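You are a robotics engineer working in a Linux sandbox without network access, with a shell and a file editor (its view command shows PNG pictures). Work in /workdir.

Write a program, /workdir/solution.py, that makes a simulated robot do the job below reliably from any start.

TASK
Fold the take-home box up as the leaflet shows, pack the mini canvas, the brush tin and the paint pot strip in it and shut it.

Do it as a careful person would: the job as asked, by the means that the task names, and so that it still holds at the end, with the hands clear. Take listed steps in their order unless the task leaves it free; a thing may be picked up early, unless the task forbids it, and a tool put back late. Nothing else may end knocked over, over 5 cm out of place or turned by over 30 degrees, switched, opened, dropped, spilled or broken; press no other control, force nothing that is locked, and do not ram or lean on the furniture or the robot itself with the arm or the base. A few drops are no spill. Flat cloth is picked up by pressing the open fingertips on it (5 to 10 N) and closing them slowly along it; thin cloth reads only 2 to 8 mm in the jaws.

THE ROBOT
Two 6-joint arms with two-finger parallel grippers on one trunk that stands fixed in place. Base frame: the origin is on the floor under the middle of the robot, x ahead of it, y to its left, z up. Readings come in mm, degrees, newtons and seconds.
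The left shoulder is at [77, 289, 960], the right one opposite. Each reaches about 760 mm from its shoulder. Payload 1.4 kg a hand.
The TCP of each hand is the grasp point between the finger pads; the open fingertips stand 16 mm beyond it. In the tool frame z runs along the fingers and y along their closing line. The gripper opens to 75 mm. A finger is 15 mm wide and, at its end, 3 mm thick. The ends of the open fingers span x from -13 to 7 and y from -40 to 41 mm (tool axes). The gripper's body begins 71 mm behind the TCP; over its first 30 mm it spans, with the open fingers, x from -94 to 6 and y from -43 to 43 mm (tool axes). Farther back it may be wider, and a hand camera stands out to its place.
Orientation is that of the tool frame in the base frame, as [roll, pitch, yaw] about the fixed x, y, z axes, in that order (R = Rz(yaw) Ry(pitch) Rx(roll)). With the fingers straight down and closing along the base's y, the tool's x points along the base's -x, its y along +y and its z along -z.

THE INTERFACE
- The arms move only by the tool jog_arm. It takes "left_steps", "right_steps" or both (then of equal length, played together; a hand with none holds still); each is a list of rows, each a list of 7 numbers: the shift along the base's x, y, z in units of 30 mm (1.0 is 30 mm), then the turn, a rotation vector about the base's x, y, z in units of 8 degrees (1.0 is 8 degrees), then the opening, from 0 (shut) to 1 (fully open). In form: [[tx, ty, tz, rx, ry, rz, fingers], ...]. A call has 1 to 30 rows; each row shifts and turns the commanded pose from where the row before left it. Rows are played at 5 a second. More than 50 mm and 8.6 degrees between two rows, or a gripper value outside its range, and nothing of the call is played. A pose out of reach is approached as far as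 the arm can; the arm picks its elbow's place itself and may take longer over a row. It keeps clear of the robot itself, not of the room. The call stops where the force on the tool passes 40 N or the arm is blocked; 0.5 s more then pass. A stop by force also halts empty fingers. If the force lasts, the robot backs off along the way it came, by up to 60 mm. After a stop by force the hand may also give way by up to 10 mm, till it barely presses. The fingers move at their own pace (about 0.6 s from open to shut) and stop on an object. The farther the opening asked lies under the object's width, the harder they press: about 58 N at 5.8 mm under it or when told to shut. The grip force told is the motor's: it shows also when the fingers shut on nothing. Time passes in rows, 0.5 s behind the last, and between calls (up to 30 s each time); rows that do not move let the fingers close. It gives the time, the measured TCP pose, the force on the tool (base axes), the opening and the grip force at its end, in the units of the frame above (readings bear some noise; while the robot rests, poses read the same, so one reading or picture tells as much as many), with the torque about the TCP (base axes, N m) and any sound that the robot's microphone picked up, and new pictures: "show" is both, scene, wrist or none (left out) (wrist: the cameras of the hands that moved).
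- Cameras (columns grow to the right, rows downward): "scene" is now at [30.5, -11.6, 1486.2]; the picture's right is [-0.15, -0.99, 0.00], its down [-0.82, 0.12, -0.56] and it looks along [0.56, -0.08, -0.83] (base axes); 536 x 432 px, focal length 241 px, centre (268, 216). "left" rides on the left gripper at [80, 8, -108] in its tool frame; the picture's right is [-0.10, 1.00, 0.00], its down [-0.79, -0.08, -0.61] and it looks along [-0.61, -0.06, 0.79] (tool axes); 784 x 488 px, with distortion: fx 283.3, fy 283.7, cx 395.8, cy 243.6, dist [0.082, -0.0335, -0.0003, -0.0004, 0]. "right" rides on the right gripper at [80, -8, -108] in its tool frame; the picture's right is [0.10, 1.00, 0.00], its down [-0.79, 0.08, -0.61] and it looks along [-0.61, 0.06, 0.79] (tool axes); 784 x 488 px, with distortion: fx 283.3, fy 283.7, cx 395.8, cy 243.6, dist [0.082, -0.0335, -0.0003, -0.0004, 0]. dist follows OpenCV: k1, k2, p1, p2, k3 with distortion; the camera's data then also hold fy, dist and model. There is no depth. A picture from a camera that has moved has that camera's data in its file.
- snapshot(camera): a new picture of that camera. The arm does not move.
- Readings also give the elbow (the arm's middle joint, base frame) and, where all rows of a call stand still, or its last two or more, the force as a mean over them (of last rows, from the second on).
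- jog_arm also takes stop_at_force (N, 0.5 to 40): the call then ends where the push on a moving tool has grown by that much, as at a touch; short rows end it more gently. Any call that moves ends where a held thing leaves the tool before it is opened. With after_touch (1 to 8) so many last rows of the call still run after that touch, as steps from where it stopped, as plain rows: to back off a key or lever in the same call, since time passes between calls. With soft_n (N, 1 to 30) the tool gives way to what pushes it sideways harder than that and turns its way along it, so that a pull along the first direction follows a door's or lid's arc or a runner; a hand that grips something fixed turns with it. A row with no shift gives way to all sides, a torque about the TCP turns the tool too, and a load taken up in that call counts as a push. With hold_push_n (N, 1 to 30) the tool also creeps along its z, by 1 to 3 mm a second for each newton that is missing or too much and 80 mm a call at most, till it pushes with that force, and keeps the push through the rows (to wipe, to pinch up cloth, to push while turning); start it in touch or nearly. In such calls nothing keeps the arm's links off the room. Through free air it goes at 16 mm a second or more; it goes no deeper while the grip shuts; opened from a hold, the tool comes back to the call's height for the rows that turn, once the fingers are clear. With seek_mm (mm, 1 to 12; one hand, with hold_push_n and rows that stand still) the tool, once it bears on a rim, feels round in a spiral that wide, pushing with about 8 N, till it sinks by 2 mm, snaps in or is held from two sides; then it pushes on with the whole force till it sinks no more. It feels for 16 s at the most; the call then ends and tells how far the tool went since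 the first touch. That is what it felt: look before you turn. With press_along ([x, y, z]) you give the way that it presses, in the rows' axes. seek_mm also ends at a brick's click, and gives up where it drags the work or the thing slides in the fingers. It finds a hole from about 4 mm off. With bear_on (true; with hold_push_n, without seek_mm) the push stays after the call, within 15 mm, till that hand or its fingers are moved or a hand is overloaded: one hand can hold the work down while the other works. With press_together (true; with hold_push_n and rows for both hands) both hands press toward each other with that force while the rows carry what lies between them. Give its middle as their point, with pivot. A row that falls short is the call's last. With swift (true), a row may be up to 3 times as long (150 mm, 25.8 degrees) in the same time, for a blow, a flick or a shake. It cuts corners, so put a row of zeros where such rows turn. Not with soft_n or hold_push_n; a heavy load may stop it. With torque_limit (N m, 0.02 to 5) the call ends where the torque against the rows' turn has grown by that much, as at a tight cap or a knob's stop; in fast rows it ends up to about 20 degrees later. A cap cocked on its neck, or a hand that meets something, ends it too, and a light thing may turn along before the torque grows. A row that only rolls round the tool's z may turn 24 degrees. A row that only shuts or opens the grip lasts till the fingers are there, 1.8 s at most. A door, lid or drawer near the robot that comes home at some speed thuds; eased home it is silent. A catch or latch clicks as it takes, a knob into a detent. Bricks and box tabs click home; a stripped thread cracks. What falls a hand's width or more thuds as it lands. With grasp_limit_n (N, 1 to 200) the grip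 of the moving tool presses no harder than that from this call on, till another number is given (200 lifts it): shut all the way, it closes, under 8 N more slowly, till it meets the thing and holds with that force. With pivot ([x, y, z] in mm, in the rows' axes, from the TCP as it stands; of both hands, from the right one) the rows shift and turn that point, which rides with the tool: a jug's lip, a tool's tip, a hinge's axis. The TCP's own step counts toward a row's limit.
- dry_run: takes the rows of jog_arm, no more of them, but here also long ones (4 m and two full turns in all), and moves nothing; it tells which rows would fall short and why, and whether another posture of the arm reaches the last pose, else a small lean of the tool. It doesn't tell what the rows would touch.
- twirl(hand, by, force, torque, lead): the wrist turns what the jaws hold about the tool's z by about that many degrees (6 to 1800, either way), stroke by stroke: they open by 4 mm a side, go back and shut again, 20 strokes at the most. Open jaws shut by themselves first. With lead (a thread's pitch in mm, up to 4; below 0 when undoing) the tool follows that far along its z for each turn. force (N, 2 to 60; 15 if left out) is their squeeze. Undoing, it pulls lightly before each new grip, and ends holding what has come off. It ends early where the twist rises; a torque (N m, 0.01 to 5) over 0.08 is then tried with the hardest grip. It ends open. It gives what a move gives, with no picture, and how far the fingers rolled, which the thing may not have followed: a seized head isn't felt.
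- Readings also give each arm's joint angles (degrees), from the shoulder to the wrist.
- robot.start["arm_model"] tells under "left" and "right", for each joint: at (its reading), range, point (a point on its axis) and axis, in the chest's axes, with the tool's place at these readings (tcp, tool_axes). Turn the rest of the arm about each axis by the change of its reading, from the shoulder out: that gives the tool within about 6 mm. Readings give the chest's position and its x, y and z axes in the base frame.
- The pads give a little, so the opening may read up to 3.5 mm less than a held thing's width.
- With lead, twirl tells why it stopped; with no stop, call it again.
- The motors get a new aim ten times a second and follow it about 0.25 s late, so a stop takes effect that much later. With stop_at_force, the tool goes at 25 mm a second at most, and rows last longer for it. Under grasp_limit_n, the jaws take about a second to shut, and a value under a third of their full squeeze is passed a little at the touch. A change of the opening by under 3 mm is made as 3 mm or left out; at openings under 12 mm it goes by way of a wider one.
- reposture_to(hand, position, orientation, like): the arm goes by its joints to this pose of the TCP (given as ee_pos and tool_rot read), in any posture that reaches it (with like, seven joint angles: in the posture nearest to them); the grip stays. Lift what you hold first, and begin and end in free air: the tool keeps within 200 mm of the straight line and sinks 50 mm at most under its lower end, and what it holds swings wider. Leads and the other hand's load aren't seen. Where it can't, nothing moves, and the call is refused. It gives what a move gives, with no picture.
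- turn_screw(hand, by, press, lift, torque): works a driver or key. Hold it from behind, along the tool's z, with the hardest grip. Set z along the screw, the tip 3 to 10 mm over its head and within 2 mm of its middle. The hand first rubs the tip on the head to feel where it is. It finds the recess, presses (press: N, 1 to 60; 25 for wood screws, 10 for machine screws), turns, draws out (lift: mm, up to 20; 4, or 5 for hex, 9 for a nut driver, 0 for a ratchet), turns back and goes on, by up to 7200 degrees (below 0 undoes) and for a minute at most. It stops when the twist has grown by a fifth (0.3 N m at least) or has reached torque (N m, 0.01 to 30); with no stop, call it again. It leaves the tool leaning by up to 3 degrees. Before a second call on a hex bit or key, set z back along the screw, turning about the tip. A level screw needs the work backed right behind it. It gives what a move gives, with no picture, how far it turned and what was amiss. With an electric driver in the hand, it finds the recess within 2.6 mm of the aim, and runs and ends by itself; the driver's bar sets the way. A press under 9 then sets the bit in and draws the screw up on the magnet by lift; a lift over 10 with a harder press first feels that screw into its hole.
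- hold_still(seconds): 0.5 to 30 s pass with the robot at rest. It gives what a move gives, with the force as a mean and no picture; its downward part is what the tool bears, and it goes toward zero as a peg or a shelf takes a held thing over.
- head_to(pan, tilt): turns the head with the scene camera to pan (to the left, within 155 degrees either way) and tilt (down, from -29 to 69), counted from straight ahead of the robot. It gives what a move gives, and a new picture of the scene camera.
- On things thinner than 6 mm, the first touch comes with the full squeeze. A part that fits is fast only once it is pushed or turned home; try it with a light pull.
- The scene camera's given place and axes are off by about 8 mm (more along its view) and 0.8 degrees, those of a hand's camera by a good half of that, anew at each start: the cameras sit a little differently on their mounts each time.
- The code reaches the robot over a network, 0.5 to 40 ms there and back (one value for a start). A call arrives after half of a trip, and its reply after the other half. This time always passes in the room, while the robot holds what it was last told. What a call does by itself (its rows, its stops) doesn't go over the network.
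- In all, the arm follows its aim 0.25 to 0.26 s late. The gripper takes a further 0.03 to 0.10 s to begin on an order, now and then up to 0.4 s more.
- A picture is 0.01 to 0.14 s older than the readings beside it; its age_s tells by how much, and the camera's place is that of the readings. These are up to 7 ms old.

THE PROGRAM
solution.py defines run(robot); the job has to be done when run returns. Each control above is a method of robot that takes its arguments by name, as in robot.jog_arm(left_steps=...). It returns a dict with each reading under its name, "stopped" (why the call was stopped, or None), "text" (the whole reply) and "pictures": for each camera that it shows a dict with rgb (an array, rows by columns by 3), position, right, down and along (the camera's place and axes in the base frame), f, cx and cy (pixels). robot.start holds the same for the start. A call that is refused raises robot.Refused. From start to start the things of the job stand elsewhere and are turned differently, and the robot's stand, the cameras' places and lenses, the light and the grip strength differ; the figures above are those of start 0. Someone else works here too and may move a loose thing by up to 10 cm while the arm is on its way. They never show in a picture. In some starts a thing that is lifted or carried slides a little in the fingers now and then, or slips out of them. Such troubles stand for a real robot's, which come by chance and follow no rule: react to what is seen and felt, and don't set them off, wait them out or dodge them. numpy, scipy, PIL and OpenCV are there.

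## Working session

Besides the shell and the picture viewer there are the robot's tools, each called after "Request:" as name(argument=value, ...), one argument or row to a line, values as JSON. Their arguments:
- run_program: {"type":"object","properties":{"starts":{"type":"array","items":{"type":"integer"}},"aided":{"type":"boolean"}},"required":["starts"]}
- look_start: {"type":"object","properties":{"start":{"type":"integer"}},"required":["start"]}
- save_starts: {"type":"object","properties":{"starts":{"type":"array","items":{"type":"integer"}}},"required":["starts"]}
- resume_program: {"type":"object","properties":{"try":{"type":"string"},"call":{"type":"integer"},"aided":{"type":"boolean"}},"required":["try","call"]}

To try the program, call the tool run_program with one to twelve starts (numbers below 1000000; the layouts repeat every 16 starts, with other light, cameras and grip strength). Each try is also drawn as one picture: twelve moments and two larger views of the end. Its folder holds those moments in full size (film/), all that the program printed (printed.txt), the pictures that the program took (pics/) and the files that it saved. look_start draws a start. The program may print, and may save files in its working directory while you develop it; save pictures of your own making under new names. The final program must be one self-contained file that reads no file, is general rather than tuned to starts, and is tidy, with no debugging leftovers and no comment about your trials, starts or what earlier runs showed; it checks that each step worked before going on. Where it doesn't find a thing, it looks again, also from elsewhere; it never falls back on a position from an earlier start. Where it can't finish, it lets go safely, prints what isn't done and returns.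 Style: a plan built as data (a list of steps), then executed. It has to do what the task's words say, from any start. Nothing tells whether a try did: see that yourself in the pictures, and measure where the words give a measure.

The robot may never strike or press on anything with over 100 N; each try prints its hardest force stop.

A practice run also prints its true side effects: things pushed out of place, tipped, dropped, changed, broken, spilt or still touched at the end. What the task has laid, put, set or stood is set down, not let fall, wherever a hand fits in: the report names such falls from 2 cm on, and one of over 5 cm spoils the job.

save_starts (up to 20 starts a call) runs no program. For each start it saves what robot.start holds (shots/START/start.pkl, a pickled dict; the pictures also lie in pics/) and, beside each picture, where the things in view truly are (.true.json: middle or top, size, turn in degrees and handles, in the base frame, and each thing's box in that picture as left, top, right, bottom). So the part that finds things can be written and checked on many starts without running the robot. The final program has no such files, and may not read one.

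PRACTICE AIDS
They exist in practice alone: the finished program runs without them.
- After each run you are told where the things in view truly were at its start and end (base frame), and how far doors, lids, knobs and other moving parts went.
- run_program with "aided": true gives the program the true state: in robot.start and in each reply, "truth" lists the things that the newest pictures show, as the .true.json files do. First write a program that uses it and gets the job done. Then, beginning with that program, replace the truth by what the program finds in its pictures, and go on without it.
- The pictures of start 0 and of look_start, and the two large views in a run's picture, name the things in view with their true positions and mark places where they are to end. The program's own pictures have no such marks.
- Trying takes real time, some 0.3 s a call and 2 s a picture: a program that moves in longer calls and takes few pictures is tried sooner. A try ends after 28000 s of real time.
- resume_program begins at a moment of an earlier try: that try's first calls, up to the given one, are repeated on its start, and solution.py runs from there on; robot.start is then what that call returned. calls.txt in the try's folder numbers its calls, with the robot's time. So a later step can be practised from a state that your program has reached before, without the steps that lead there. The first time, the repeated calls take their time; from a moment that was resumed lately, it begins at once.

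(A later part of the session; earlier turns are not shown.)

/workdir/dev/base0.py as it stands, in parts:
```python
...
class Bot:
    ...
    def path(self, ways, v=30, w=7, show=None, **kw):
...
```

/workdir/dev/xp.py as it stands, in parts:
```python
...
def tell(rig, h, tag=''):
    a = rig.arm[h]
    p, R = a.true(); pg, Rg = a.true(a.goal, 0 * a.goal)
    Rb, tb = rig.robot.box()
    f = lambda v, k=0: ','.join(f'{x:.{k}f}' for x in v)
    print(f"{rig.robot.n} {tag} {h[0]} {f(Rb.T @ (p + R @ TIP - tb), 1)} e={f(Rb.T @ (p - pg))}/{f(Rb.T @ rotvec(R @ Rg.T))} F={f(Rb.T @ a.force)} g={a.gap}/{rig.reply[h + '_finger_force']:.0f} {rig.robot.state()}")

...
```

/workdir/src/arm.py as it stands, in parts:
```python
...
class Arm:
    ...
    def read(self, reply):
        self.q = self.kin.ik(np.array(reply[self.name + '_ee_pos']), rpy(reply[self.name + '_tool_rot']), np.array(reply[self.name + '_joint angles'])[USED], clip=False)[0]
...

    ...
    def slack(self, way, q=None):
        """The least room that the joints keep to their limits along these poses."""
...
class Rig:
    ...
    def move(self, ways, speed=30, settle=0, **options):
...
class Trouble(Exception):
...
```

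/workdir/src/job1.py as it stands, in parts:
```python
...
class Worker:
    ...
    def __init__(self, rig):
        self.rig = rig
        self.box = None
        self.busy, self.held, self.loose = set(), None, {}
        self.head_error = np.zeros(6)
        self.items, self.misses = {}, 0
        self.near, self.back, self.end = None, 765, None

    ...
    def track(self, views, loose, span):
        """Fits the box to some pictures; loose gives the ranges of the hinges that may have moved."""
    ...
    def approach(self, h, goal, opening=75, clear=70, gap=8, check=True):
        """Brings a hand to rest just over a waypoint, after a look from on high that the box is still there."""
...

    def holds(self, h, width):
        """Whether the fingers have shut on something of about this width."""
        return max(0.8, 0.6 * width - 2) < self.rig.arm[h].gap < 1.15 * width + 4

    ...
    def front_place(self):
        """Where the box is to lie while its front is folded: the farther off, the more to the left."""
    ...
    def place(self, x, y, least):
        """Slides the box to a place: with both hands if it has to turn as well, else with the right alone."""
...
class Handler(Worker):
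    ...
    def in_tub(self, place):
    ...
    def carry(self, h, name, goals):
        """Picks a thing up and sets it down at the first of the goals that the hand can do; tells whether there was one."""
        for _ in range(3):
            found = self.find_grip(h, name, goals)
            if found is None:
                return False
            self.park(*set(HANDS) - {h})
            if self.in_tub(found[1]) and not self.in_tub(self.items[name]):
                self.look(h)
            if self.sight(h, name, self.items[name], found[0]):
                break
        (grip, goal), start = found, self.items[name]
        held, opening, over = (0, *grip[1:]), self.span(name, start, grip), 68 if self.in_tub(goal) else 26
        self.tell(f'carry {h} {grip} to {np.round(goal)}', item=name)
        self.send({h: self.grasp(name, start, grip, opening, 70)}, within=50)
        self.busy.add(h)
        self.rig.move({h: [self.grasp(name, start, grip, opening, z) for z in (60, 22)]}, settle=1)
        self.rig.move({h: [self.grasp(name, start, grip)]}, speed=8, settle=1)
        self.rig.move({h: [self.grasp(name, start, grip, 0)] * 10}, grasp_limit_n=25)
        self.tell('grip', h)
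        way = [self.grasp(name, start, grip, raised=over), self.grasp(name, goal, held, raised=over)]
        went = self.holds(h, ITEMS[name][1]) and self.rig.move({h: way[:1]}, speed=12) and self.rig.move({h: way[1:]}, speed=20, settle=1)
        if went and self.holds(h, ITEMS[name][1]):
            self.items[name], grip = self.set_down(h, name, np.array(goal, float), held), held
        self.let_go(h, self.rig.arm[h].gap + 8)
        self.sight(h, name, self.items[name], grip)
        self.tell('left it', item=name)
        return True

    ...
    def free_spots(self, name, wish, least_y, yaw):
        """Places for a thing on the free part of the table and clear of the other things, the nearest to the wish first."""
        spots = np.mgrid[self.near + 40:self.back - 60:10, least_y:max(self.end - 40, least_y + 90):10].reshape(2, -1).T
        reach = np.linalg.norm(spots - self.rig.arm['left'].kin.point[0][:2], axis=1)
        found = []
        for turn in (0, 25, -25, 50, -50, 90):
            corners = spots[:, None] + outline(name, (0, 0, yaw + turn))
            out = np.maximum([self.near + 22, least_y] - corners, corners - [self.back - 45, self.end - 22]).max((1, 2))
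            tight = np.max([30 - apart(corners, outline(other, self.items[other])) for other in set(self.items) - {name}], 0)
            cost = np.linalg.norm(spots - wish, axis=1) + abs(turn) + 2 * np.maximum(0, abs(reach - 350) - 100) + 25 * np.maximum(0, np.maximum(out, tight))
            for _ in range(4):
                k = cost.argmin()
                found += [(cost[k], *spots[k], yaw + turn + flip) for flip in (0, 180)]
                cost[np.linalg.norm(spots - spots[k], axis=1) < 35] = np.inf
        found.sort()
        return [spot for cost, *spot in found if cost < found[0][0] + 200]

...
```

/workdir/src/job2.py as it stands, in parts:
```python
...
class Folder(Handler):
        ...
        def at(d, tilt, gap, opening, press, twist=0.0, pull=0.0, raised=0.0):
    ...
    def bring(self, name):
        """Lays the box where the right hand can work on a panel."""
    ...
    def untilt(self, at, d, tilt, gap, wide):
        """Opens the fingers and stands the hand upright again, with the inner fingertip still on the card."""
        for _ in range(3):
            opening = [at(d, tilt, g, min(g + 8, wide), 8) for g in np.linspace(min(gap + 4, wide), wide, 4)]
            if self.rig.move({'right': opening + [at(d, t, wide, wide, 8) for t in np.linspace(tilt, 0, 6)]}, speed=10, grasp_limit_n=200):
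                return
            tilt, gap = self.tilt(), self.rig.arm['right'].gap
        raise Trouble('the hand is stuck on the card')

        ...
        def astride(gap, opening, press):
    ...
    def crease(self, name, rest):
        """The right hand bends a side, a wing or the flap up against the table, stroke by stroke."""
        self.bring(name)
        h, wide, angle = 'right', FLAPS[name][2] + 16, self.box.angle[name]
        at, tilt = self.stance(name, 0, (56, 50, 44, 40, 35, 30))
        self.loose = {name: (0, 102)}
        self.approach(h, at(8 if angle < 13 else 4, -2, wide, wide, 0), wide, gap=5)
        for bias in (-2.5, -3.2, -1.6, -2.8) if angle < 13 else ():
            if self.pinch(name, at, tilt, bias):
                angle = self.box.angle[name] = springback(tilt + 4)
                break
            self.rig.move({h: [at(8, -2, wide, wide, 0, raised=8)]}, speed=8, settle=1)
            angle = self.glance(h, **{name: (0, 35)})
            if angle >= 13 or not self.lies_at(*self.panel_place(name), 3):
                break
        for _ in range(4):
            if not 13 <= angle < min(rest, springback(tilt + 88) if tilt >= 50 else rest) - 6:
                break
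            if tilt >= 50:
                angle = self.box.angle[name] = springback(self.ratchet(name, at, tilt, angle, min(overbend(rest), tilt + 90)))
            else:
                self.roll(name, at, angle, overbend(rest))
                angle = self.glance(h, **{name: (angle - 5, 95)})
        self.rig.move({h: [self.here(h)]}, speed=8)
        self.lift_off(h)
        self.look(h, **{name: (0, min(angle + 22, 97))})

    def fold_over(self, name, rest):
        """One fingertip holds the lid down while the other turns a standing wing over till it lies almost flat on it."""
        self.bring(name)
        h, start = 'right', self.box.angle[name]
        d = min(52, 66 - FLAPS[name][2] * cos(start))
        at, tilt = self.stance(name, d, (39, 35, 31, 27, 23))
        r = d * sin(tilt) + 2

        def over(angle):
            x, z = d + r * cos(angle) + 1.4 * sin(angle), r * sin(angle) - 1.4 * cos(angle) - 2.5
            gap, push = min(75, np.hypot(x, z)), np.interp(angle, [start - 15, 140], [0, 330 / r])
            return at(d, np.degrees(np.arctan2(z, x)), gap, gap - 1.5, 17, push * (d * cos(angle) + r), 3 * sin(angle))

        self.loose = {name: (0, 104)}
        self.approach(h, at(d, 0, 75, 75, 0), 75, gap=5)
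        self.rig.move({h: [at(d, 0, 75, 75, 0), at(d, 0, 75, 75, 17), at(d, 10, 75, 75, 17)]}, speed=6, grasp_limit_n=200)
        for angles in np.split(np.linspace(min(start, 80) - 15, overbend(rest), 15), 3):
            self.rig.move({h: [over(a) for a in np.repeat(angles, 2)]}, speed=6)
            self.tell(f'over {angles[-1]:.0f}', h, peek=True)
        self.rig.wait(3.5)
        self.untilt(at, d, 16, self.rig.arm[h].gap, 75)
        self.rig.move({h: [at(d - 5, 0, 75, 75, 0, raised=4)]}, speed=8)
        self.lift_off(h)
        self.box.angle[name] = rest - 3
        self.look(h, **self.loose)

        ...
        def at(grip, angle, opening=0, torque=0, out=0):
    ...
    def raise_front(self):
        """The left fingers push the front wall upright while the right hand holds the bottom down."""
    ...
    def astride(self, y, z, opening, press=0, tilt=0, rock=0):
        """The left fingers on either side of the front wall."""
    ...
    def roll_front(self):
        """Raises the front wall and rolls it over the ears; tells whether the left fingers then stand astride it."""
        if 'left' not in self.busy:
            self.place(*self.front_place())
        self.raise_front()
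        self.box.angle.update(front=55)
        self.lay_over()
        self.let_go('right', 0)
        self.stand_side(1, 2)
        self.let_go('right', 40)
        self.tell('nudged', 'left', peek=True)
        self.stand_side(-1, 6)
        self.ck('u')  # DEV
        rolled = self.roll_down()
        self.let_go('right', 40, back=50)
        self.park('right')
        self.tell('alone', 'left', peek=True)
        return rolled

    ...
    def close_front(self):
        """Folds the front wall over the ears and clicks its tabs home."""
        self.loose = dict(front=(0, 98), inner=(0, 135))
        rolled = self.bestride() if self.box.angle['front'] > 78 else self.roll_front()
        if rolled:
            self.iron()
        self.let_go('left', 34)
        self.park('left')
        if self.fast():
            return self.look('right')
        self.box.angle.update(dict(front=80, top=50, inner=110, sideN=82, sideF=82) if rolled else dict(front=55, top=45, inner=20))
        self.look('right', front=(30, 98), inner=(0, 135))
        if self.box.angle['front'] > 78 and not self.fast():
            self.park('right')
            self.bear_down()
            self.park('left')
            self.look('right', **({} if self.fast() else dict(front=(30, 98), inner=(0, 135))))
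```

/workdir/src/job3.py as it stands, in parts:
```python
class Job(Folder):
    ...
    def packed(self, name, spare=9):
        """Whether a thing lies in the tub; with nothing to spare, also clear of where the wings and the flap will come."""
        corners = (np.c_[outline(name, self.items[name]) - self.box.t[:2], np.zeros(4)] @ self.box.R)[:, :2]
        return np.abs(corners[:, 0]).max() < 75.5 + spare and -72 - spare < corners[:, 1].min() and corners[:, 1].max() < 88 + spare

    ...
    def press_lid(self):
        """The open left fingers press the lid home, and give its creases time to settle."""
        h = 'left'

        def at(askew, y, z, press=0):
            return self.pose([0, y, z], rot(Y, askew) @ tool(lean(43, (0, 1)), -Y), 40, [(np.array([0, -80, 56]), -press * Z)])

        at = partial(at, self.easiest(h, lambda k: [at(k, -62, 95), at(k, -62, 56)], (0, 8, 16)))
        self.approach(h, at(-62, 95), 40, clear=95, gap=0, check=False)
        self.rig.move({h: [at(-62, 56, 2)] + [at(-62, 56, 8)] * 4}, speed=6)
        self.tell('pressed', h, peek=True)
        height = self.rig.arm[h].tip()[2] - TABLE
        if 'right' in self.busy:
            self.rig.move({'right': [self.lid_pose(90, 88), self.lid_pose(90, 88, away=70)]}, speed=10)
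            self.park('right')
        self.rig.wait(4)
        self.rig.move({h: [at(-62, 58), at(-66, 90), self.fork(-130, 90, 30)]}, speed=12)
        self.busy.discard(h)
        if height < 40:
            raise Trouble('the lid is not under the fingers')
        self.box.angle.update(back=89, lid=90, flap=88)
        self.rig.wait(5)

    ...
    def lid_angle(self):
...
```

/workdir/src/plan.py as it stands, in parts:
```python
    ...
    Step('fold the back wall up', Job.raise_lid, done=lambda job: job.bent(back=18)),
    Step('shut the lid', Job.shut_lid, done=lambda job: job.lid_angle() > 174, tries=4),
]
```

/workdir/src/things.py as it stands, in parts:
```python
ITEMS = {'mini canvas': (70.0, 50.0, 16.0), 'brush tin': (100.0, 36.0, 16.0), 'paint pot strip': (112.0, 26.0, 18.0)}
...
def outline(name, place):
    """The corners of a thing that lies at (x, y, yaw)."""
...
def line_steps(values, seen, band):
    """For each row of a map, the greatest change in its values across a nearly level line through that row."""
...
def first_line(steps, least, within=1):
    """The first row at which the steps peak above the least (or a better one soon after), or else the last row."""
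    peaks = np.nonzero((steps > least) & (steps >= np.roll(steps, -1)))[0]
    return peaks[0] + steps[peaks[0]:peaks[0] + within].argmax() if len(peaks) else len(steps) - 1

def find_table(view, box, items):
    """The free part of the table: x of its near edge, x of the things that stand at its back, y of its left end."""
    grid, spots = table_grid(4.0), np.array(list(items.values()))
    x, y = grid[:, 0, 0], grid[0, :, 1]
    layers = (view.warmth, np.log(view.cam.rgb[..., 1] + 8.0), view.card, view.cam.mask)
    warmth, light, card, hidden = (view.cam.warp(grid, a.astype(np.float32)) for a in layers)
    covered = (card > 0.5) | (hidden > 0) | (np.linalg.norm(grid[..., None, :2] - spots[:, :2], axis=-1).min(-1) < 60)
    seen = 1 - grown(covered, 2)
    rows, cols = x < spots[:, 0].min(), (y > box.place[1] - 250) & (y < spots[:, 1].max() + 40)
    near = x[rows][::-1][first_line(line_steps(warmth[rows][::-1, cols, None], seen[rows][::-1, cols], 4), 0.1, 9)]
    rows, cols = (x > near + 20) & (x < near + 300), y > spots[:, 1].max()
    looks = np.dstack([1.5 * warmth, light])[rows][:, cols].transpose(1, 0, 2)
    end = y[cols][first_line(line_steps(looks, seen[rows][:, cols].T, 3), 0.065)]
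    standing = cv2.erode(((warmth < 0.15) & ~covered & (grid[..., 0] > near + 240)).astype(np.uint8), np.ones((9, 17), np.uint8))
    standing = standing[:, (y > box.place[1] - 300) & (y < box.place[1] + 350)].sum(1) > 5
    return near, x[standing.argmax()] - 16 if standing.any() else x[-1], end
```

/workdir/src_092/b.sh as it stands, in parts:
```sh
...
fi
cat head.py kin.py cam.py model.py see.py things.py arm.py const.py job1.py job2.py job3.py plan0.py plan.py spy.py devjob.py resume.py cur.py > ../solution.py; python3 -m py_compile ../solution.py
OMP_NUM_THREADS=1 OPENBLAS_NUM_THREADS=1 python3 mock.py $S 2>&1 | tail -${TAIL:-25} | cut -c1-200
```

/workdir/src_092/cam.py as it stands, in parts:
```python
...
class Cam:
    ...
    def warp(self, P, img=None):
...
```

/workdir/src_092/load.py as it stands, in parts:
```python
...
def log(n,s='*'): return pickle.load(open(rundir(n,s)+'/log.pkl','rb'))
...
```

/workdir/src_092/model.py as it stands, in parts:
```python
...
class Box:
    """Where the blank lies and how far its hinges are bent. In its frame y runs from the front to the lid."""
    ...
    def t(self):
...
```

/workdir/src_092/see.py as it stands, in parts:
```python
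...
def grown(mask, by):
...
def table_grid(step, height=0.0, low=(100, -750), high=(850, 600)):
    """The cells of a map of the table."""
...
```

View /tmp/a.png

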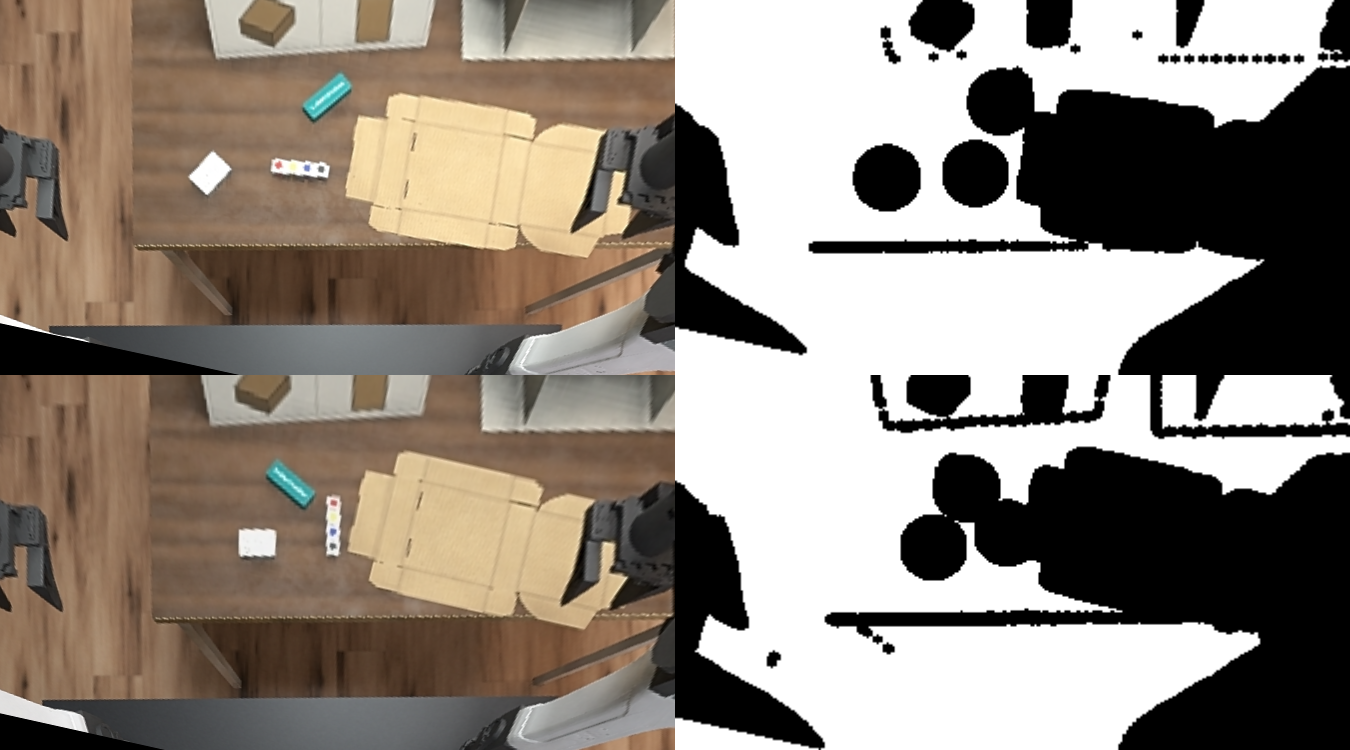

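```bash
cd /workdir; cp -r src src_093; cd src; python3 - <<'E'
import re
def sub(f,a,b,n=1):
    s=open(f).read(); assert s.count(a)>=1,(f,a); open(f,'w').write(s.replace(a,b,n))
sub('things.py',"""    covered = (card > 0.5) | (hidden > 0) |""","""    card = cv2.morphologyEx(card, cv2.MORPH_OPEN, np.ones((5, 5), np.uint8))
    covered = (card > 0.5) | (hidden > 0) |""")
E
cat > /tmp/t4.py <<'E'
exec(open('lk.py').read())
R=pickle.load(open('/tmp/first2.pkl','rb'))
O={}; O.update(globals()); exec(open('../src_093/things.py').read(),O)
out=[]
for name,view,box,items in R:
    grid, spots = table_grid(4.0), np.array(list(items.values()))
    x, y = grid[:, 0, 0], grid[0, :, 1]
    layers = (view.warmth, np.log(view.cam.rgb[..., 1] + 8.0), view.card, view.cam.mask)
    warmth, light, card, hidden = (view.cam.warp(grid, a.astype(np.float32)) for a in layers)
    card = cv2.morphologyEx(card, cv2.MORPH_OPEN, np.ones((5, 5), np.uint8))
    covered = (card > 0.5) | (hidden > 0) | (np.linalg.norm(grid[..., None, :2] - spots[:, :2], axis=-1).min(-1) < 60)
    seen = 1 - grown(covered, 2)
    rows, cols = x < spots[:, 0].min(), (y > box.place[1] - 250) & (y < spots[:, 1].max() + 40)
    a=line_steps(warmth[rows][::-1, cols, None], seen[rows][::-1, cols], 4)
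    xs=x[rows][::-1]
    def pk(s,t): return ' '.join(f'{xs[i]:.0f}:{s[i]:.2f}' for i in range(1,len(s)-1) if s[i]>t and s[i]>=s[max(0,i-3):i+4].max())
    s=int(name.split('start')[1])
    out.append((s%16,s,np.round(find_table(view,box,items)).astype(int).tolist(),(np.round(find_table(view,box,items))-np.round(O['find_table'](view,box,items))).astype(int).tolist(),pk(a,0.05)))
for o in sorted(out): print(*o)
E
python3 /tmp/t4.py
```

```text
0 0 [364, 736, 370] [4, 0, 0] 364:0.24 208:0.47
0 32 [364, 744, 362] [0, 0, 0] 364:0.20 212:0.45
0 64 [352, 728, 342] [0, 0, 0] 352:0.24 196:0.46
0 80 [356, 736, 338] [0, 0, 0] 356:0.22 200:0.43
1 17 [300, 680, 410] [-4, 0, 0] 300:0.21 196:0.47
1 33 [316, 688, 402] [4, -4, 0] 316:0.20 208:0.48
1 49 [308, 680, 402] [0, 0, 0] 308:0.23 200:0.49
1 65 [304, 676, 410] [0, 0, 0] 304:0.22 196:0.51
1 81 [300, 672, 410] [0, 0, 0] 300:0.19 192:0.48
2 2 [352, 728, 238] [-4, 0, -200] 352:0.19 200:0.45
2 18 [348, 728, 234] [0, 0, -204] 348:0.24 192:0.49
2 50 [344, 720, 434] [0, 0, 0] 344:0.22 192:0.45
2 66 [356, 732, 446] [0, 0, 0] 356:0.23 200:0.49
2 82 [348, 724, 254] [0, 0, -204] 348:0.21 192:0.45
3 3 [196, 568, 438] [0, 0, 0] 196:0.38
3 19 [196, 572, 454] [0, 0, 0] 196:0.35
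3 51 [204, 580, 434] [0, 0, 0] 204:0.34
3 67 [200, 576, 458] [0, 0, 0] 200:0.31
4 20 [256, 636, 418] [0, 0, 0] 256:0.24 204:0.52
4 52 [244, 612, 410] [0, 0, 0] 244:0.24 188:0.48
4 68 [228, 632, 414] [0, 0, 0] 256:0.22 204:0.49
4 84 [240, 620, 418] [-4, 0, 0] 240:0.20 184:0.48
5 5 [252, 608, 406] [0, 0, 0] 252:0.22 196:0.49
5 21 [260, 620, 406] [0, 0, 0] 260:0.24 200:0.52
5 37 [244, 604, 410] [0, 0, 0] 244:0.24 184:0.50
5 53 [260, 616, 406] [0, 0, 0] 260:0.25 204:0.50
5 85 [256, 612, 418] [0, 0, 0] 256:0.22 200:0.47
6 6 [188, 564, 498] [0, 0, 0] 188:0.33
6 22 [208, 584, 498] [0, 0, 0] 208:0.33
6 38 [196, 576, 502] [0, -4, 0] 196:0.38
6 54 [212, 596, 498] [0, 0, 0] 212:0.34
6 86 [196, 580, 490] [-4, 0, 0] 196:0.35
7 23 [268, 624, 362] [0, 0, 0] 300:0.16 268:0.26 216:0.53
7 39 [248, 604, 390] [0, 0, 0] 276:0.13 248:0.22 192:0.51
7 55 [256, 608, 358] [36, 0, 0] 256:0.22 196:0.52
7 71 [252, 612, 398] [0, 0, 0] 252:0.21 196:0.50
7 87 [244, 596, 390] [0, 0, 0] 272:0.13 244:0.22 188:0.50
9 9 [292, 668, 506] [0, 0, 0] 292:0.25 188:0.54
9 25 [308, 684, 518] [0, 0, 0] 308:0.24 204:0.51
9 73 [304, 672, 502] [0, 0, 0] 304:0.23 196:0.50
9 89 [300, 676, 506] [0, 0, 0] 300:0.25 192:0.50
10 10 [200, 580, 502] [0, 0, 0] 200:0.29
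10 26 [200, 580, 506] [0, 0, 0] 200:0.27
10 58 [204, 584, 506] [0, 0, 0] 204:0.29
10 74 [196, 572, 518] [0, 0, 0] 196:0.30
10 90 [196, 576, 498] [0, 0, 0] 196:0.31
11 11 [260, 616, 330] [0, 0, 0] 260:0.22 200:0.52
11 27 [264, 620, 318] [0, 0, 0] 264:0.24 208:0.50
11 75 [248, 604, 326] [0, 0, 0] 248:0.22 192:0.49
11 91 [256, 612, 302] [0, 0, 0] 256:0.21 196:0.48
12 12 [264, 640, 438] [0, 0, 0] 264:0.26 212:0.52
12 28 [256, 628, 446] [0, 0, 0] 256:0.24 200:0.49
12 92 [248, 628, 442] [0, 0, 0] 248:0.26 196:0.52
14 14 [360, 736, 302] [4, -4, 4] 360:0.22 204:0.52
14 62 [364, 744, 298] [0, -4, 0] 364:0.23 212:0.47
14 94 [360, 744, 302] [156, 0, 204] 360:0.21 204:0.43
```

```bash
cd /workdir/src; cp ../src_093/things.py things.py; python3 - <<'E'
def sub(f,a,b,n=1):
    s=open(f).read(); assert s.count(a)>=1,(f,a); open(f,'w').write(s.replace(a,b,n))
sub('things.py',"""    covered = (card > 0.5) | (hidden > 0) | (np.linalg.norm(grid[..., None, :2] - spots[:, :2], axis=-1).min(-1) < 60)
    seen = 1 - grown(covered, 2)
""","""    other = (hidden > 0) | (np.linalg.norm(grid[..., None, :2] - spots[:, :2], axis=-1).min(-1) < 60)
    blank = cv2.morphologyEx(card, cv2.MORPH_OPEN, np.ones((5, 5), np.uint8)) > 0.5  # without the table's rim, which looks like card
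    covered = (card > 0.5) | other
    seen, in_front = 1 - grown(covered, 2), 1 - grown(blank | other, 2)
""")
sub('things.py',"seen[rows][::-1, cols], 4)","in_front[rows][::-1, cols], 4)")
sub('things.py',"""    return peaks[0] + steps[peaks[0]:peaks[0] + within].argmax() if len(peaks) else len(steps) - 1""",
"""    return max(peaks[peaks < peaks[0] + within], key=steps.__getitem__) if len(peaks) else len(steps) - 1""")

# free spots: never on another thing
sub('job1.py',"""25 * np.maximum(0, np.maximum(out, tight))
""","""25 * np.maximum(0, np.maximum(out, tight))
            cost[tight > 22] = np.inf
""")

# carry: has the tub been moved meanwhile?
sub('job1.py',"""        went = self.holds(h, ITEMS[name][1]) and self.rig.move({h: way[:1]}, speed=12) and self.rig.move({h: way[1:]}, speed=20, settle=1)
""","""        went = self.holds(h, ITEMS[name][1]) and self.rig.move({h: way[:1]}, speed=12)
        if went and self.in_tub(goal) and not self.in_tub(start) and self.displaced():
            self.tell('put back')
            goal, held, way = start, grip, way[:1] * 2
        went = went and self.rig.move({h: way[1:]}, speed=20, settle=1)
""")
sub('job1.py',"""    def holds(self, h, width):""","""    def displaced(self):
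        \"\"\"Whether the head's camera clearly shows the box somewhere else.\"\"\"
        fit = self.track([self.view('scene')], {}, 120)
        self.tell('displaced?', fit=fit)
        return fit.hits[0] > 60 and fit.share[0] > 0.65 and np.linalg.norm(fit.box.t - self.box.t) > 15

    def holds(self, h, width):""")

# packed: keep well clear of the front wall, which hides part of a thing from the left hand
sub('job3.py',"-72 - spare < corners[:, 1].min()","-57 - 3 * spare < corners[:, 1].min()")

# lid: how high the fingers stood
sub('job3.py',"""        if height < 40:
            raise Trouble('the lid is not under the fingers')
""","""        if height < 40:
            raise Trouble('the lid is not under the fingers')
        self.lid_home = height < 60
""")
sub('job1.py',"        self.items, self.misses = {}, 0\n","        self.items, self.misses, self.lid_home = {}, 0, False\n")
sub('plan.py',"job.lid_angle() > 174","job.lid_home and job.lid_angle() > 174")

# wing: land well outside its edge; raise it again if it was flattened
sub('job2.py',"""        self.bring(name)
        h, start = 'right', self.box.angle[name]
        d = min(52""","""        for _ in range(3):
            if self.box.angle[name] < 58:
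                self.crease(name, 80)
        self.bring(name)
        h, start = 'right', self.box.angle[name]
        d = min(52""")
sub('job2.py',"""        self.approach(h, at(d, 0, 75, 75, 0), 75, gap=5)
        self.rig.move({h: [at(d, 0, 75, 75, 0), at(d, 0, 75, 75, 17)""","""        self.approach(h, at(d - 9, 0, 75, 75, 0), 75, gap=7)
        self.rig.move({h: [at(d, 0, 75, 75, 0, raised=6)]}, speed=6, settle=1)
        self.rig.move({h: [at(d, 0, 75, 75, 0), at(d, 0, 75, 75, 17)""")

# front: within the left arm's reach
sub('job2.py',"""        if 'left' not in self.busy:
            self.place(*self.front_place())
        self.raise_front()""","""        self.raise_front()""")
sub('job2.py',"""        self.loose = dict(front=(0, 98), inner=(0, 135))
        rolled =""","""        x, y, least = self.front_place()
        if 'left' not in self.busy or self.rig.arm['left'].slack([self.astride(-88, 12, 36, 0, -2, -5)]) < 9:
            self.place(x, y + 18, least)
        self.loose = dict(front=(0, 98), inner=(0, 135))
        rolled =""")
E
python3 /tmp/t4.py | awk '{print $1,$2,$3,$4,$5,$6,$7,$8}' | grep -v "\[0, 0, 0\]"; cd ../runs; grep -h -B1 -A0 "left it" 093_start*/log.txt 092_start*/log.txt | grep -E "sight" | awk '{$1="";print}' | grep -E "\-?(1[678][0-9]|3[56][0-9])\.|[0-9]" | wc -l; cat > /tmp/t.py <<'E'
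exec(open('lk.py').read())
import glob
for d in sorted(glob.glob('/workdir/runs/09[023]_start*')):
    if not os.path.exists(d+'/ck_25.pkl'): continue
    st=pickle.load(open(d+'/ck_25.pkl','rb')); box=Box(*st['job']['box']['place'],st['job']['box']['angle'])
    print(d[-11:],[round((np.c_[outline(n,p)-box.t[:2],np.zeros(4)]@box.R)[:,1].min()) for n,p in st['job']['items'].items()])
E
cd ../src; python3 /tmp/t.py; grep -h -c "fold the far wing in" ../runs/093*/log.txt | tr '\n' ' '; python3 sm.py 93 81,82,85,86,89,90,92,80 "wing in" "look|stroke" 8 | cut -c1-110
```

```text
0 0 [364, 736, 370] [4, 0, 0]
1 17 [300, 680, 410] [-4, 0, 0]
1 33 [316, 692, 402] [4, 0, 0]
2 2 [352, 728, 438] [-4, 0, 0]
4 84 [240, 620, 418] [-4, 0, 0]
6 86 [196, 580, 490] [-4, 0, 0]
7 55 [256, 608, 358] [36, 0, 0]
14 14 [360, 740, 302] [4, 0, 4]
14 94 [360, 744, 302] [156, 0, 204]
110
090_start51 [-21, -39, -48]
090_start52 [-29, -42, -40]
090_start53 [-25, -46, -54]
090_start54 [-24, -42, -50]
090_start55 [-31, -48, -43]
090_start58 [-24, -43, -46]
092_start65 [-27, -41, -51]
092_start66 [-8, -39, -45]
092_start67 [-25, -41, -45]
092_start68 [-26, -37, -37]
092_start69 [-27, -38, -43]
092_start71 [-26, -40, -51]
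092_start73 [-27, -43, -56]
092_start74 [-27, -34, -41]
093_start80 [-25, -44, -48]
093_start81 [-29, -43, -51]
093_start82 [-28, -42, -43]
093_start85 [-24, -40, -40]
093_start86 [-11, -38, -48]
093_start89 [-27, -47, -50]
093_start90 [-22, -41, -46]
093_start91 [-33, -61, -48]
093_start92 [-25, -39, -46]
1 1 1 0 1 1 2 1 1 1 1 0 --- 81
523 stroke wingF from 68: 39 0 -1 score 10
544 look 398,-152,186 flap=63 wingF=100
595 stroke wingN from 80: 31 0 1 score 4
613 look 414,-171,186 wingN=99
--- 82
641 stroke wingF from 75: 39 0 1 score 10
658 look 408,-131,183 wingF=100
758 stroke wingN from 86: 23 30 -1 score 9
776 look 466,-130,185 wingN=101 bearF=80
--- 85
488 stroke wingF from 86: 39 0 1 score 10
505 look 397,-143,183 wingF=101
586 stroke wingN from 75: 39 0 -1 score 6
605 look 412,-179,181 flap=62 wingN=98
--- 86
460 stroke wingF from 72: 39 0 1 score 10
479 look 394,-148,184 wingF=96
562 look 412,-188,187 bearN=95
562 stroke wingN from 79: 27 0 1 score 9
579 look 412,-187,187 wingN=101
--- 89
511 stroke wingF from 83: 39 0 1 score 10
530 look 387,-136,181 wingF=97
613 look 410,-178,179 flap=54
613 stroke wingN from 76: 39 0 1 score 10
630 look 411,-177,179 wingN=99 bearF=91
--- 90
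607 stroke wingN from 82: 35 0 -1 score 7
623 look 410,-183,182 wingN=100
--- 92
576 stroke wingF from 70: 39 0 1 score 10
594 look 394,-146,182 wingF=87
658 look 412,-188,183
658 stroke wingN from 82: 31 0 -1 score 9
677 look 411,-188,183 wingN=102
--- 80
757 stroke wingF from 77: 39 0 1 score 10
774 look 422,-121,180 bearN=94 wingF=100
976 stroke wingN from 80: 23 0 -1 score 9
993 look 470,-132,184 wingN=95
```

```bash
cd /workdir/src; python3 - <<'E'
def sub(f,a,b,n=1):
    s=open(f).read(); assert s.count(a)>=1,(f,a); open(f,'w').write(s.replace(a,b,n))
sub('job3.py',"""        return np.abs(corners[:, 0]).max() < 75.5 + spare and -57 - 3 * spare < corners[:, 1].min() and corners[:, 1].max() < 88 + spare
""","""        across, along = corners.T
        return np.abs(across).max() < 75.5 + spare and along.mean() > -5 - 4 * spare and along.max() < 88 + spare
""")
E
cat cam.py model.py; sed -n 60,241p see.py; grep -h "^real" ../runs/09[0-3]_start*/log.txt | paste - <(for f in ../runs/09[0-3]_start*/log.txt; do echo $f $(grep -o "t=[0-9]*" $f | tail -1); done) | awk '{print $2,$4,$5,$6}' | sed 's#../runs/##; s#/log.txt##'
```

```text
import cv2

class Cam:
    def __init__(self, pic):
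        self.rgb = np.asarray(pic['rgb'])
        self.t = np.array(pic['position'], float)
        u, _, v = np.linalg.svd(np.array([pic['right'], pic['down'], pic['along']], float).T)
        self.R = u @ v
        self.f = np.array([pic['f'], pic.get('fy', pic['f'])], float)
        self.c = np.array([pic['cx'], pic['cy']], float)
        self.k = np.array(pic.get('dist', np.zeros(5)), float)
        self.pivot = self.t.copy()
        self.mask = np.zeros(self.rgb.shape[:2], np.uint8)

    def nudge(self, by):
        """Turns the camera about its pivot and shifts it."""
        Q = from_rotvec(by[:3])
        self.R, self.t = Q @ self.R, self.pivot + Q @ (self.t - self.pivot) + by[3:]
        self.pivot = self.pivot + by[3:]

    def lens(self, p):
        x, y = p[..., 0] / p[..., 2], p[..., 1] / p[..., 2]
        r2 = x * x + y * y
        s = np.minimum(r2, 2.6)
        g = 1 + s * (self.k[0] + s * (self.k[1] + s * self.k[4]))
        u = x * g + 2 * self.k[2] * x * y + self.k[3] * (r2 + 2 * x * x)
        v = y * g + self.k[2] * (r2 + 2 * y * y) + 2 * self.k[3] * x * y
        return np.stack([u, v], -1) * self.f + self.c

    def project(self, P):
        p = (np.asarray(P, float) - self.t) @ self.R
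        p[..., 2] = np.maximum(p[..., 2], 1.0)
        return self.lens(p)

    def ray(self, uv):
        uv = np.asarray(uv, float)
        p = np.concatenate([(uv - self.c) / self.f, np.ones(uv.shape[:-1] + (1,))], -1)
        for _ in range(15):
            p[..., :2] += (uv - self.lens(p)) / self.f
        return p @ self.R.T

    def on_plane(self, uv, z):
        d = self.ray(uv)
        return self.t + d * ((z - self.t[2]) / d[..., 2:3])

    def warp(self, P, img=None):
        uv = self.project(P).astype(np.float32)
        return cv2.remap(self.rgb if img is None else img, uv[..., 0], uv[..., 1], cv2.INTER_LINEAR)
TABLE = 730.0
CARD = 2.8

def mirrored(half):
    return half + [(-x, y) for x, y in half[::-1]]

def make_panels():
    """name: (parent, hinge point, hinge axis, outline in the flat blank)."""
    p = {
        'base': (None, (0, 0), (0, 0), mirrored([(86.4, -91.6), (86.4, 91.6)])),
        'front': ('base', (0, -91.6), (-1, 0), mirrored([(87.4, -144.6), (87.4, -91.6)])),
        'top': ('front', (0, -144.6), (-1, 0), mirrored([(83.3, -151.4), (83.3, -144.6)])),
        'inner': ('top', (0, -151.4), (-1, 0), mirrored([(30.8, -200.6), (31.5, -203.4), (63.8, -203.4), (64.5, -200.6), (81, -200.6), (83.3, -151.4)])),
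        'back': ('base', (0, 91.6), (1, 0), mirrored([(87, 91.6), (87, 144.4)])),
        'lid': ('back', (0, 144.4), (1, 0), mirrored([(82.5, 144.4), (82.5, 316)])),
        'flap': ('lid', (0, 316), (1, 0), mirrored([(76.5, 316), (66, 361)])),
    }
    for n, s in (('N', 1), ('F', -1)):
        def half(points):
            return [(s * x, y) for x, y in points][::s]
        p['side' + n] = ('base', (s * 86.4, 0), (0, -s), half([(86.4, -88), (139.7, -88), (139.7, 88), (86.4, 88)]))
        p['fear' + n] = ('side' + n, (0, -88.2), (-1, 0), half([(89, -147.2), (128.5, -147.2), (138, -126.5), (138, -88), (89, -88)]))
        p['bear' + n] = ('side' + n, (0, 88.2), (1, 0), half([(89, 88), (138, 88), (138, 126), (128.5, 146.5), (89, 146.5)]))
        p['wing' + n] = ('lid', (s * 82.5, 0), (0, -s), half([(82.5, 147.5), (99.5, 155.5), (113, 172), (126, 197), (126, 287), (82.5, 309)]))
    return p

PANELS = make_panels()

def frames(angles):
    """Where each panel's flat coordinates lie in the box's frame: name -> (R, t)."""
    out = {}
    for name, (parent, point, axis, _) in PANELS.items():
        if parent is None:
            out[name] = (np.eye(3), np.zeros(3))
            continue
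        R, t = out[parent]
        Q = rot([*axis, 0], angles.get(name, 0.0))
        h = np.array([*point, CARD / 2])
        out[name] = (R @ Q, R @ (h - Q @ h) + t)
    return out

HINGES = list(PANELS)[1:]

def carried(name):
    """A panel and all that hang on it."""
    return [name] + [n for child, p in PANELS.items() if p[0] == name for n in carried(child)]

def inside(outline, points):
    """Which points lie in the convex hull of an outline."""
    walls = ConvexHull(outline).equations
    return (points[..., :2] @ walls[:, :2].T + walls[:, 2]).max(-1) < 0

class Box:
    """Where the blank lies and how far its hinges are bent. In its frame y runs from the front to the lid."""

    def __init__(self, x, y, yaw, angle=None):
        self.place = np.array([x, y, yaw], float)
        self.angle = dict(angle or dict.fromkeys(HINGES, 0.0))

    @property
    def R(self):
        return rot(Z, self.place[2])

    @property
    def t(self):
        return np.r_[self.place[:2], TABLE]

    def frames(self, **angles):
        return frames({**self.angle, **angles})

    def point(self, name, flat, **angles):
        R, t = self.frames(**angles)[name]
        return R @ flat + t

    def world_frames(self, **angles):
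        R, t = self.R, self.t
        return {name: (R @ Q, R @ s + t) for name, (Q, s) in self.frames(**angles).items()}
        self.grain = np.dstack([xx - yy, 2 * xy]) * (self.free * near_card / (xx + yy + 0.05 ** 2))[..., None]

    def edge_map(self, blur_mm):
        """For each pixel the direction of the card's edge there (as a doubled angle), and whether it is in plain view."""
        sigma = max(0.7, blur_mm / self.pixel)
        return np.dstack([blurred(self.grain, sigma) * max(1, sigma / self.fine), self.free])

    def edges(self, box, chosen=True, **angles):
        """The edge points that should show: their numbers, places, and the picture's direction across them."""
        eye = self.cam.t
        R, t = (np.array(a) for a in zip(*box.world_frames(**angles).values()))
        bend = np.array([0] + [angles.get(n, box.angle[n]) for n in HINGES])
        i = np.nonzero(chosen & (~EDGE_FOLD | (bend[EDGE_PANEL] > 35)))[0]
        k = EDGE_PANEL[i]
        eyes = np.einsum('kji,kj->ki', R, eye - t)
        P = np.einsum('nij,nj->ni', R[k], EDGE_AT[i] + CARD * (eyes[k, 2:] > CARD / 2) * Z) + t[k]
        out = np.einsum('nij,nj->ni', R[k], EDGE_OUT[i])
        uv = self.cam.project(P)
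        along = self.cam.project(P + np.cross(R[k, :, 2], out)) - uv
        across = along[:, ::-1] * [1, -1] / (np.linalg.norm(along, axis=1, keepdims=True) + 1e-9)
        rays = np.stack([P, P + 4 * out]) - eye
        far = np.linalg.norm(rays, axis=-1)
        first, what = np.full(far.shape, 1e9), np.full(far.shape, -1)
        for j, walls in enumerate(PANEL_WALLS):
            d = rays @ R[j]
            s = (CARD / 2 - eyes[j, 2]) / (d[..., 2] + 1e-9)
            hit = ((eyes[j, :2] + s[..., None] * d[..., :2]) @ walls[:, :2].T + walls[:, 2]).max(-1) < 1.5
            hit &= (k != j) & (s > 0) & (s * far < first)
            first[hit], what[hit] = (s * far)[hit], j
        upward = R[:, 2, 2] * np.sign(eyes[:, 2])
        alike = (what[1] >= 0) & (np.abs(upward[what[1]] - upward[k]) < 0.25) & (out[:, 2] < 0.6)
        ok = (first[0] > far[0] - 7) & ~alike & ((P - eye) @ self.cam.R[:, 2] > 30) & (np.linalg.norm(along, axis=1) * self.pixel > 0.25)
        return i[ok], P[ok], across[ok]

    def support(self, edge_map, P, across):
        """How well the picture bears out edges at these points."""
        seen = lookup(edge_map, self.cam.project(P))
        agree = seen[..., 0] * (across[:, 0] ** 2 - across[:, 1] ** 2) + seen[..., 1] * 2 * across[:, 0] * across[:, 1]
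        return ((np.clip(agree, 0, 0.7) - 0.2) * seen[..., 2]).sum(-1)

    def match(self, P, across, reach):
        """How many pixels across each point the nearest strong edge of card lies, and whether there is one."""
        uv = self.cam.project(P)
        steps = np.arange(-reach - 1, reach + 1.01, 0.5)
        line = (uv[:, None] + steps[:, None] * across[:, None]).astype(np.float32)
        grain = cv2.remap(self.grain, line[..., 0], line[..., 1], cv2.INTER_LINEAR)[:, 1:-1]
        colour = cv2.remap(self.colour, line[..., 0], line[..., 1], cv2.INTER_LINEAR)
        agree = grain[..., 0] * (across[:, :1] ** 2 - across[:, 1:] ** 2) + grain[..., 1] * 2 * across[:, :1] * across[:, 1:]
        rise = np.linalg.norm(colour[:, 2:] - colour[:, :-2], axis=2)
        a, b, c = rise[:, :-2], rise[:, 1:-1], rise[:, 2:]
        score = np.where((b >= a) & (b >= c) & (agree[:, 1:-1] > 0.3), b / (1 + (steps[2:-2] / reach) ** 2), 0)
        n, j = np.arange(len(P)), score.argmax(1)
        between = 0.25 * (a - c)[n, j] / np.minimum((a - 2 * b + c)[n, j], -1e-6)
        between += GLARE * np.sign(colour[n, j + 4, 0] - colour[n, j, 0])
        return steps[2:-2][j] + between, score[n, j] > 0, lookup(self.free, uv) > 0

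def search_place(box, views, chosen, span, turn):
    """Slides and turns the box to where its edges fit the pictures best."""
    step = 3.0 if span < 50 else 5.0
    shifts = np.mgrid[-span:span + 1:step, -span:span + 1:step, 0:1].reshape(3, -1).T
    turns = np.arange(-turn, turn + 0.1, step / 2)
    score = np.zeros((len(turns), len(shifts))) - (shifts ** 2).sum(1) / span ** 2
    for view in views:
        _, P, across = view.edges(box, chosen)
        every, edge_map = 1 + len(P) // 150, view.edge_map(step * 0.7)
        for row, a in zip(score, turns):
            row += view.support(edge_map, (P[::every] - box.t) @ rot(Z, a).T + box.t + shifts[:, None], across[::every])
    a, s = np.unravel_index(score.argmax(), score.shape)
    return np.r_[shifts[s, :2], turns[a]]

def search_angles(box, views, ranges, step):
    """The angles of some hinges at which the panels that hang on them fit the pictures best."""
    first = next(iter(ranges))
    chosen = on_panels(carried(first)) & ~(on_panels([first]) & EDGE_FOLD) if len(ranges) == 1 else True
    maps = [view.edge_map(max(1.3, step / 2.5)) for view in views]

    def score(angles):
        support = sum(view.support(edge_map, *view.edges(box, chosen, **angles)[1:]) for view, edge_map in zip(views, maps))
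        return support - sum(abs(a - box.angle[name]) for name, a in angles.items()) / 40

    return max((dict(zip(ranges, a)) for a in product(*(np.arange(low, high + 0.1, step) for low, high in ranges.values()))), key=score)

class Fit:
    """Fits the box's place, its hinges and the cameras' errors to the edges in some pictures."""

    def __init__(self, box, views, place_doubt=(30, 30, 10)):
        self.box, self.views = box, views
        self.moved = np.zeros(3 + len(HINGES) + 6 * len(views))
        self.doubt = np.r_[place_doubt, [3.0 if box.angle[n] > 8 else 0.3 for n in HINGES], np.ravel([v.doubt for v in views])]

    def camera_part(self, k):
        return slice(3 + len(HINGES) + 6 * k, 9 + len(HINGES) + 6 * k)

    def shift(self, d):
        self.moved += d
        self.box.place += d[:3]
        for name, by in zip(HINGES, d[3:]):
            self.box.angle[name] += by
        for k, view in enumerate(self.views):
            view.cam.nudge(d[self.camera_part(k)])

    def rows(self, k, chosen, reach):
        view, box = self.views[k], self.box
        i, P, across = view.edges(box, chosen)
        J = np.zeros((len(i), len(self.moved)))
        if len(i) == 0:
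            return J, np.zeros(0), 0
        off, found, free = view.match(P, across, max(1.5 * view.fine, np.ceil(reach / view.pixel)))
        uv = view.cam.project(P)
        g = np.stack([((view.cam.project(P + 0.1 * e) - uv) * across).sum(1) * 10 for e in np.eye(3)], 1)

        def turning(about):
            return np.radians(np.cross(P - about, g))

        J[:, :2], J[:, 2] = g[:, :2], turning(box.t)[:, 2]
        for j, (name, (R, t)) in enumerate(list(box.world_frames().items())[1:]):
            _, point, axis, _ = PANELS[name]
            J[:, 3 + j] = turning(R @ [*point, CARD / 2] + t) @ R @ [*axis, 0] * on_panels(carried(name))[i]
        J[:, self.camera_part(k)] = -np.c_[turning(view.cam.pivot), g]
        noise = 0.35 * view.fine * (1 + (P[:, 2] > TABLE + 5) + EDGE_FOLD[i])
        return (J / noise[:, None])[found & free], (off / noise)[found & free], free.sum()

    def refine(self, reaches, chosen=True):
        for reach in reaches:
            parts = [self.rows(k, chosen, reach) for k in range(len(self.views))]
            J, r = np.vstack([p[0] for p in parts]), np.concatenate([p[1] for p in parts])
            d = np.zeros(len(self.moved))
            for scale in np.geomspace(max(2, reach), max(1.5, reach / 5), 4):
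                weight = 0.15 / (1 + ((r - J @ d) / scale) ** 2)
                self.knowledge = J.T @ (J * weight[:, None]) + np.diag(self.doubt ** -2)
                d = np.linalg.solve(self.knowledge, J.T @ (weight * r) - self.moved / self.doubt ** 2)
            self.shift(d)
        self.hits = np.array([(np.abs(p[1] - p[0] @ d) < 2).sum() for p in parts])
        self.share = self.hits / np.maximum(1, [p[2] for p in parts])

    def unexplained(self, name):
        """Whether the pictures fail to show a panel's free edges where they are thought to be."""
        parts = [self.rows(k, on_panels([name]) & ~EDGE_FOLD, 2) for k in range(len(self.views))]
        shown = sum(p[2] for p in parts)
        return shown >= 10 and sum((np.abs(p[1]) < 2).sum() for p in parts) < 0.35 * shown

    def loosen(self, name, low, high):
        j = 3 + HINGES.index(name)
        self.box.angle.update(search_angles(self.box, self.views, {name: (low, high)}, 1.0 if name in ('back', 'lid') else 2.5))
        self.moved[j], self.doubt[j] = 0, 10

    def camera_spread(self, k):
        """The covariance of a camera's pose as the pictures alone give it."""
        knowledge, part = self.knowledge.copy(), self.camera_part(k)
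        knowledge[part, part] -= np.diag(0.95 * self.doubt[part] ** -2)
        return np.linalg.inv(knowledge)[part, part]

def table_grid(step, height=0.0, low=(100, -750), high=(850, 600)):
    """The cells of a map of the table."""
    return np.mgrid[low[0]:high[0]:step, low[1]:high[1]:step, TABLE + height:TABLE + height + 0.5][..., 0].transpose(1, 2, 0)

def drawn(outlines, yaw, step, half):
    """Outlines turned by yaw and filled, as a square map of 2 * half + 1 cells a side."""
    shape = np.zeros((8 * half + 4,) * 2, np.uint8)
    for outline in outlines:
        corners = (np.array(outline) @ rot(Z, yaw)[:2, :2].T / step + half) * 4 + 1.5
        cv2.fillPoly(shape, [np.rint(corners[:, ::-1]).astype(np.int32)], 1)
    return cv2.resize(shape.astype(np.float32), (2 * half + 1,) * 2, interpolation=cv2.INTER_AREA)

def best_match(likeness, grid, outlines, yaws, rim):
    """Where on a map (1: like the thing, -1: unlike it) a shape fits best: (score, x, y, yaw)."""
    step = grid[1, 0, 0] - grid[0, 0, 0]
    half = int((max(np.linalg.norm(o, axis=1).max() for o in outlines) + rim) / step) + 2
    padded, best = np.pad(likeness, half), (-9, 0, 0, 0)
    for yaw in yaws:
        shape = drawn(outlines, yaw, step, half)
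        ring = grown(shape, int(rim / step + 0.5)) - shape
        score = cv2.matchTemplate(padded, (shape / shape.sum() - ring / ring.sum()) / 2, cv2.TM_CCORR)
        best = max(best, (score.max(), *grid[np.unravel_index(score.argmax(), score.shape)][:2], yaw))
    return best

def find_blank(view):
    """The flat blank's rough place, from the shape of the card in a picture."""
    grid = table_grid(6.0)
    likeness = view.cam.warp(grid, ((2 * view.card - 1) * (view.cam.mask == 0)).astype(np.float32))
    score, *place = best_match(likeness, grid, [p[3] for p in PANELS.values()], range(0, 360, 3), 30)
    return Box(*place) if score > 0.4 else None
02:02:03 02:08:18 090_start48 t=269
02:00:32 03:12:51 090_start49 t=1945
02:01:59 02:57:16 090_start50 t=1291
02:01:19 02:59:56 090_start51 t=1443
02:00:28 03:06:22 090_start52 t=1634
02:00:32 03:04:11 090_start53 t=1542
02:00:30 02:57:10 090_start54 t=1336
02:02:06 03:05:38 090_start55 t=1658
02:01:16 03:00:04 090_start58 t=1432
02:02:04 02:56:53 090_start62 t=1325
03:39:59 03:42:49 091_start0 t=116
03:39:15 03:42:21 091_start16 t=117
03:39:59 03:42:51 091_start17 t=114
03:40:42 03:43:09 091_start18 t=96
03:39:59 03:42:50 091_start30 t=115
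03:39:57 03:42:46 091_start32 t=115
03:39:15 03:42:11 091_start48 t=116
03:39:15 03:42:00 091_start49 t=100
03:40:38 03:43:07 091_start50 t=98
03:39:15 03:42:16 091_start62 t=116
04:00:58 04:22:01 092_start64 t=800
03:59:23 04:57:07 092_start65 t=1734
03:59:18 04:58:29 092_start66 t=1787
04:00:07 04:48:02 092_start67 t=1404
04:00:54 04:46:21 092_start68 t=1355
04:00:57 04:52:27 092_start71 t=1570
04:00:05 04:50:32 092_start73 t=1482
03:59:23 04:56:23 092_start74 t=1611
03:59:23 04:53:25 092_start75 t=1663
05:08:19 06:04:31 093_start80 t=1951
05:08:22 05:53:19 093_start81 t=1480
05:07:16 06:03:16 093_start82 t=1897
05:07:44 05:28:57 093_start84 t=784
05:07:18 05:49:32 093_start85 t=1448
05:08:17 05:54:47 093_start86 t=1632
05:08:20 05:45:45 093_start87 t=1284
05:07:18 05:49:06 093_start89 t=1411
05:07:49 05:53:31 093_start90 t=1556
05:07:46 05:54:01 093_start91 t=1624
05:07:47 05:57:34 093_start92 t=1714
05:07:18 05:14:52 093_start94 t=356
```

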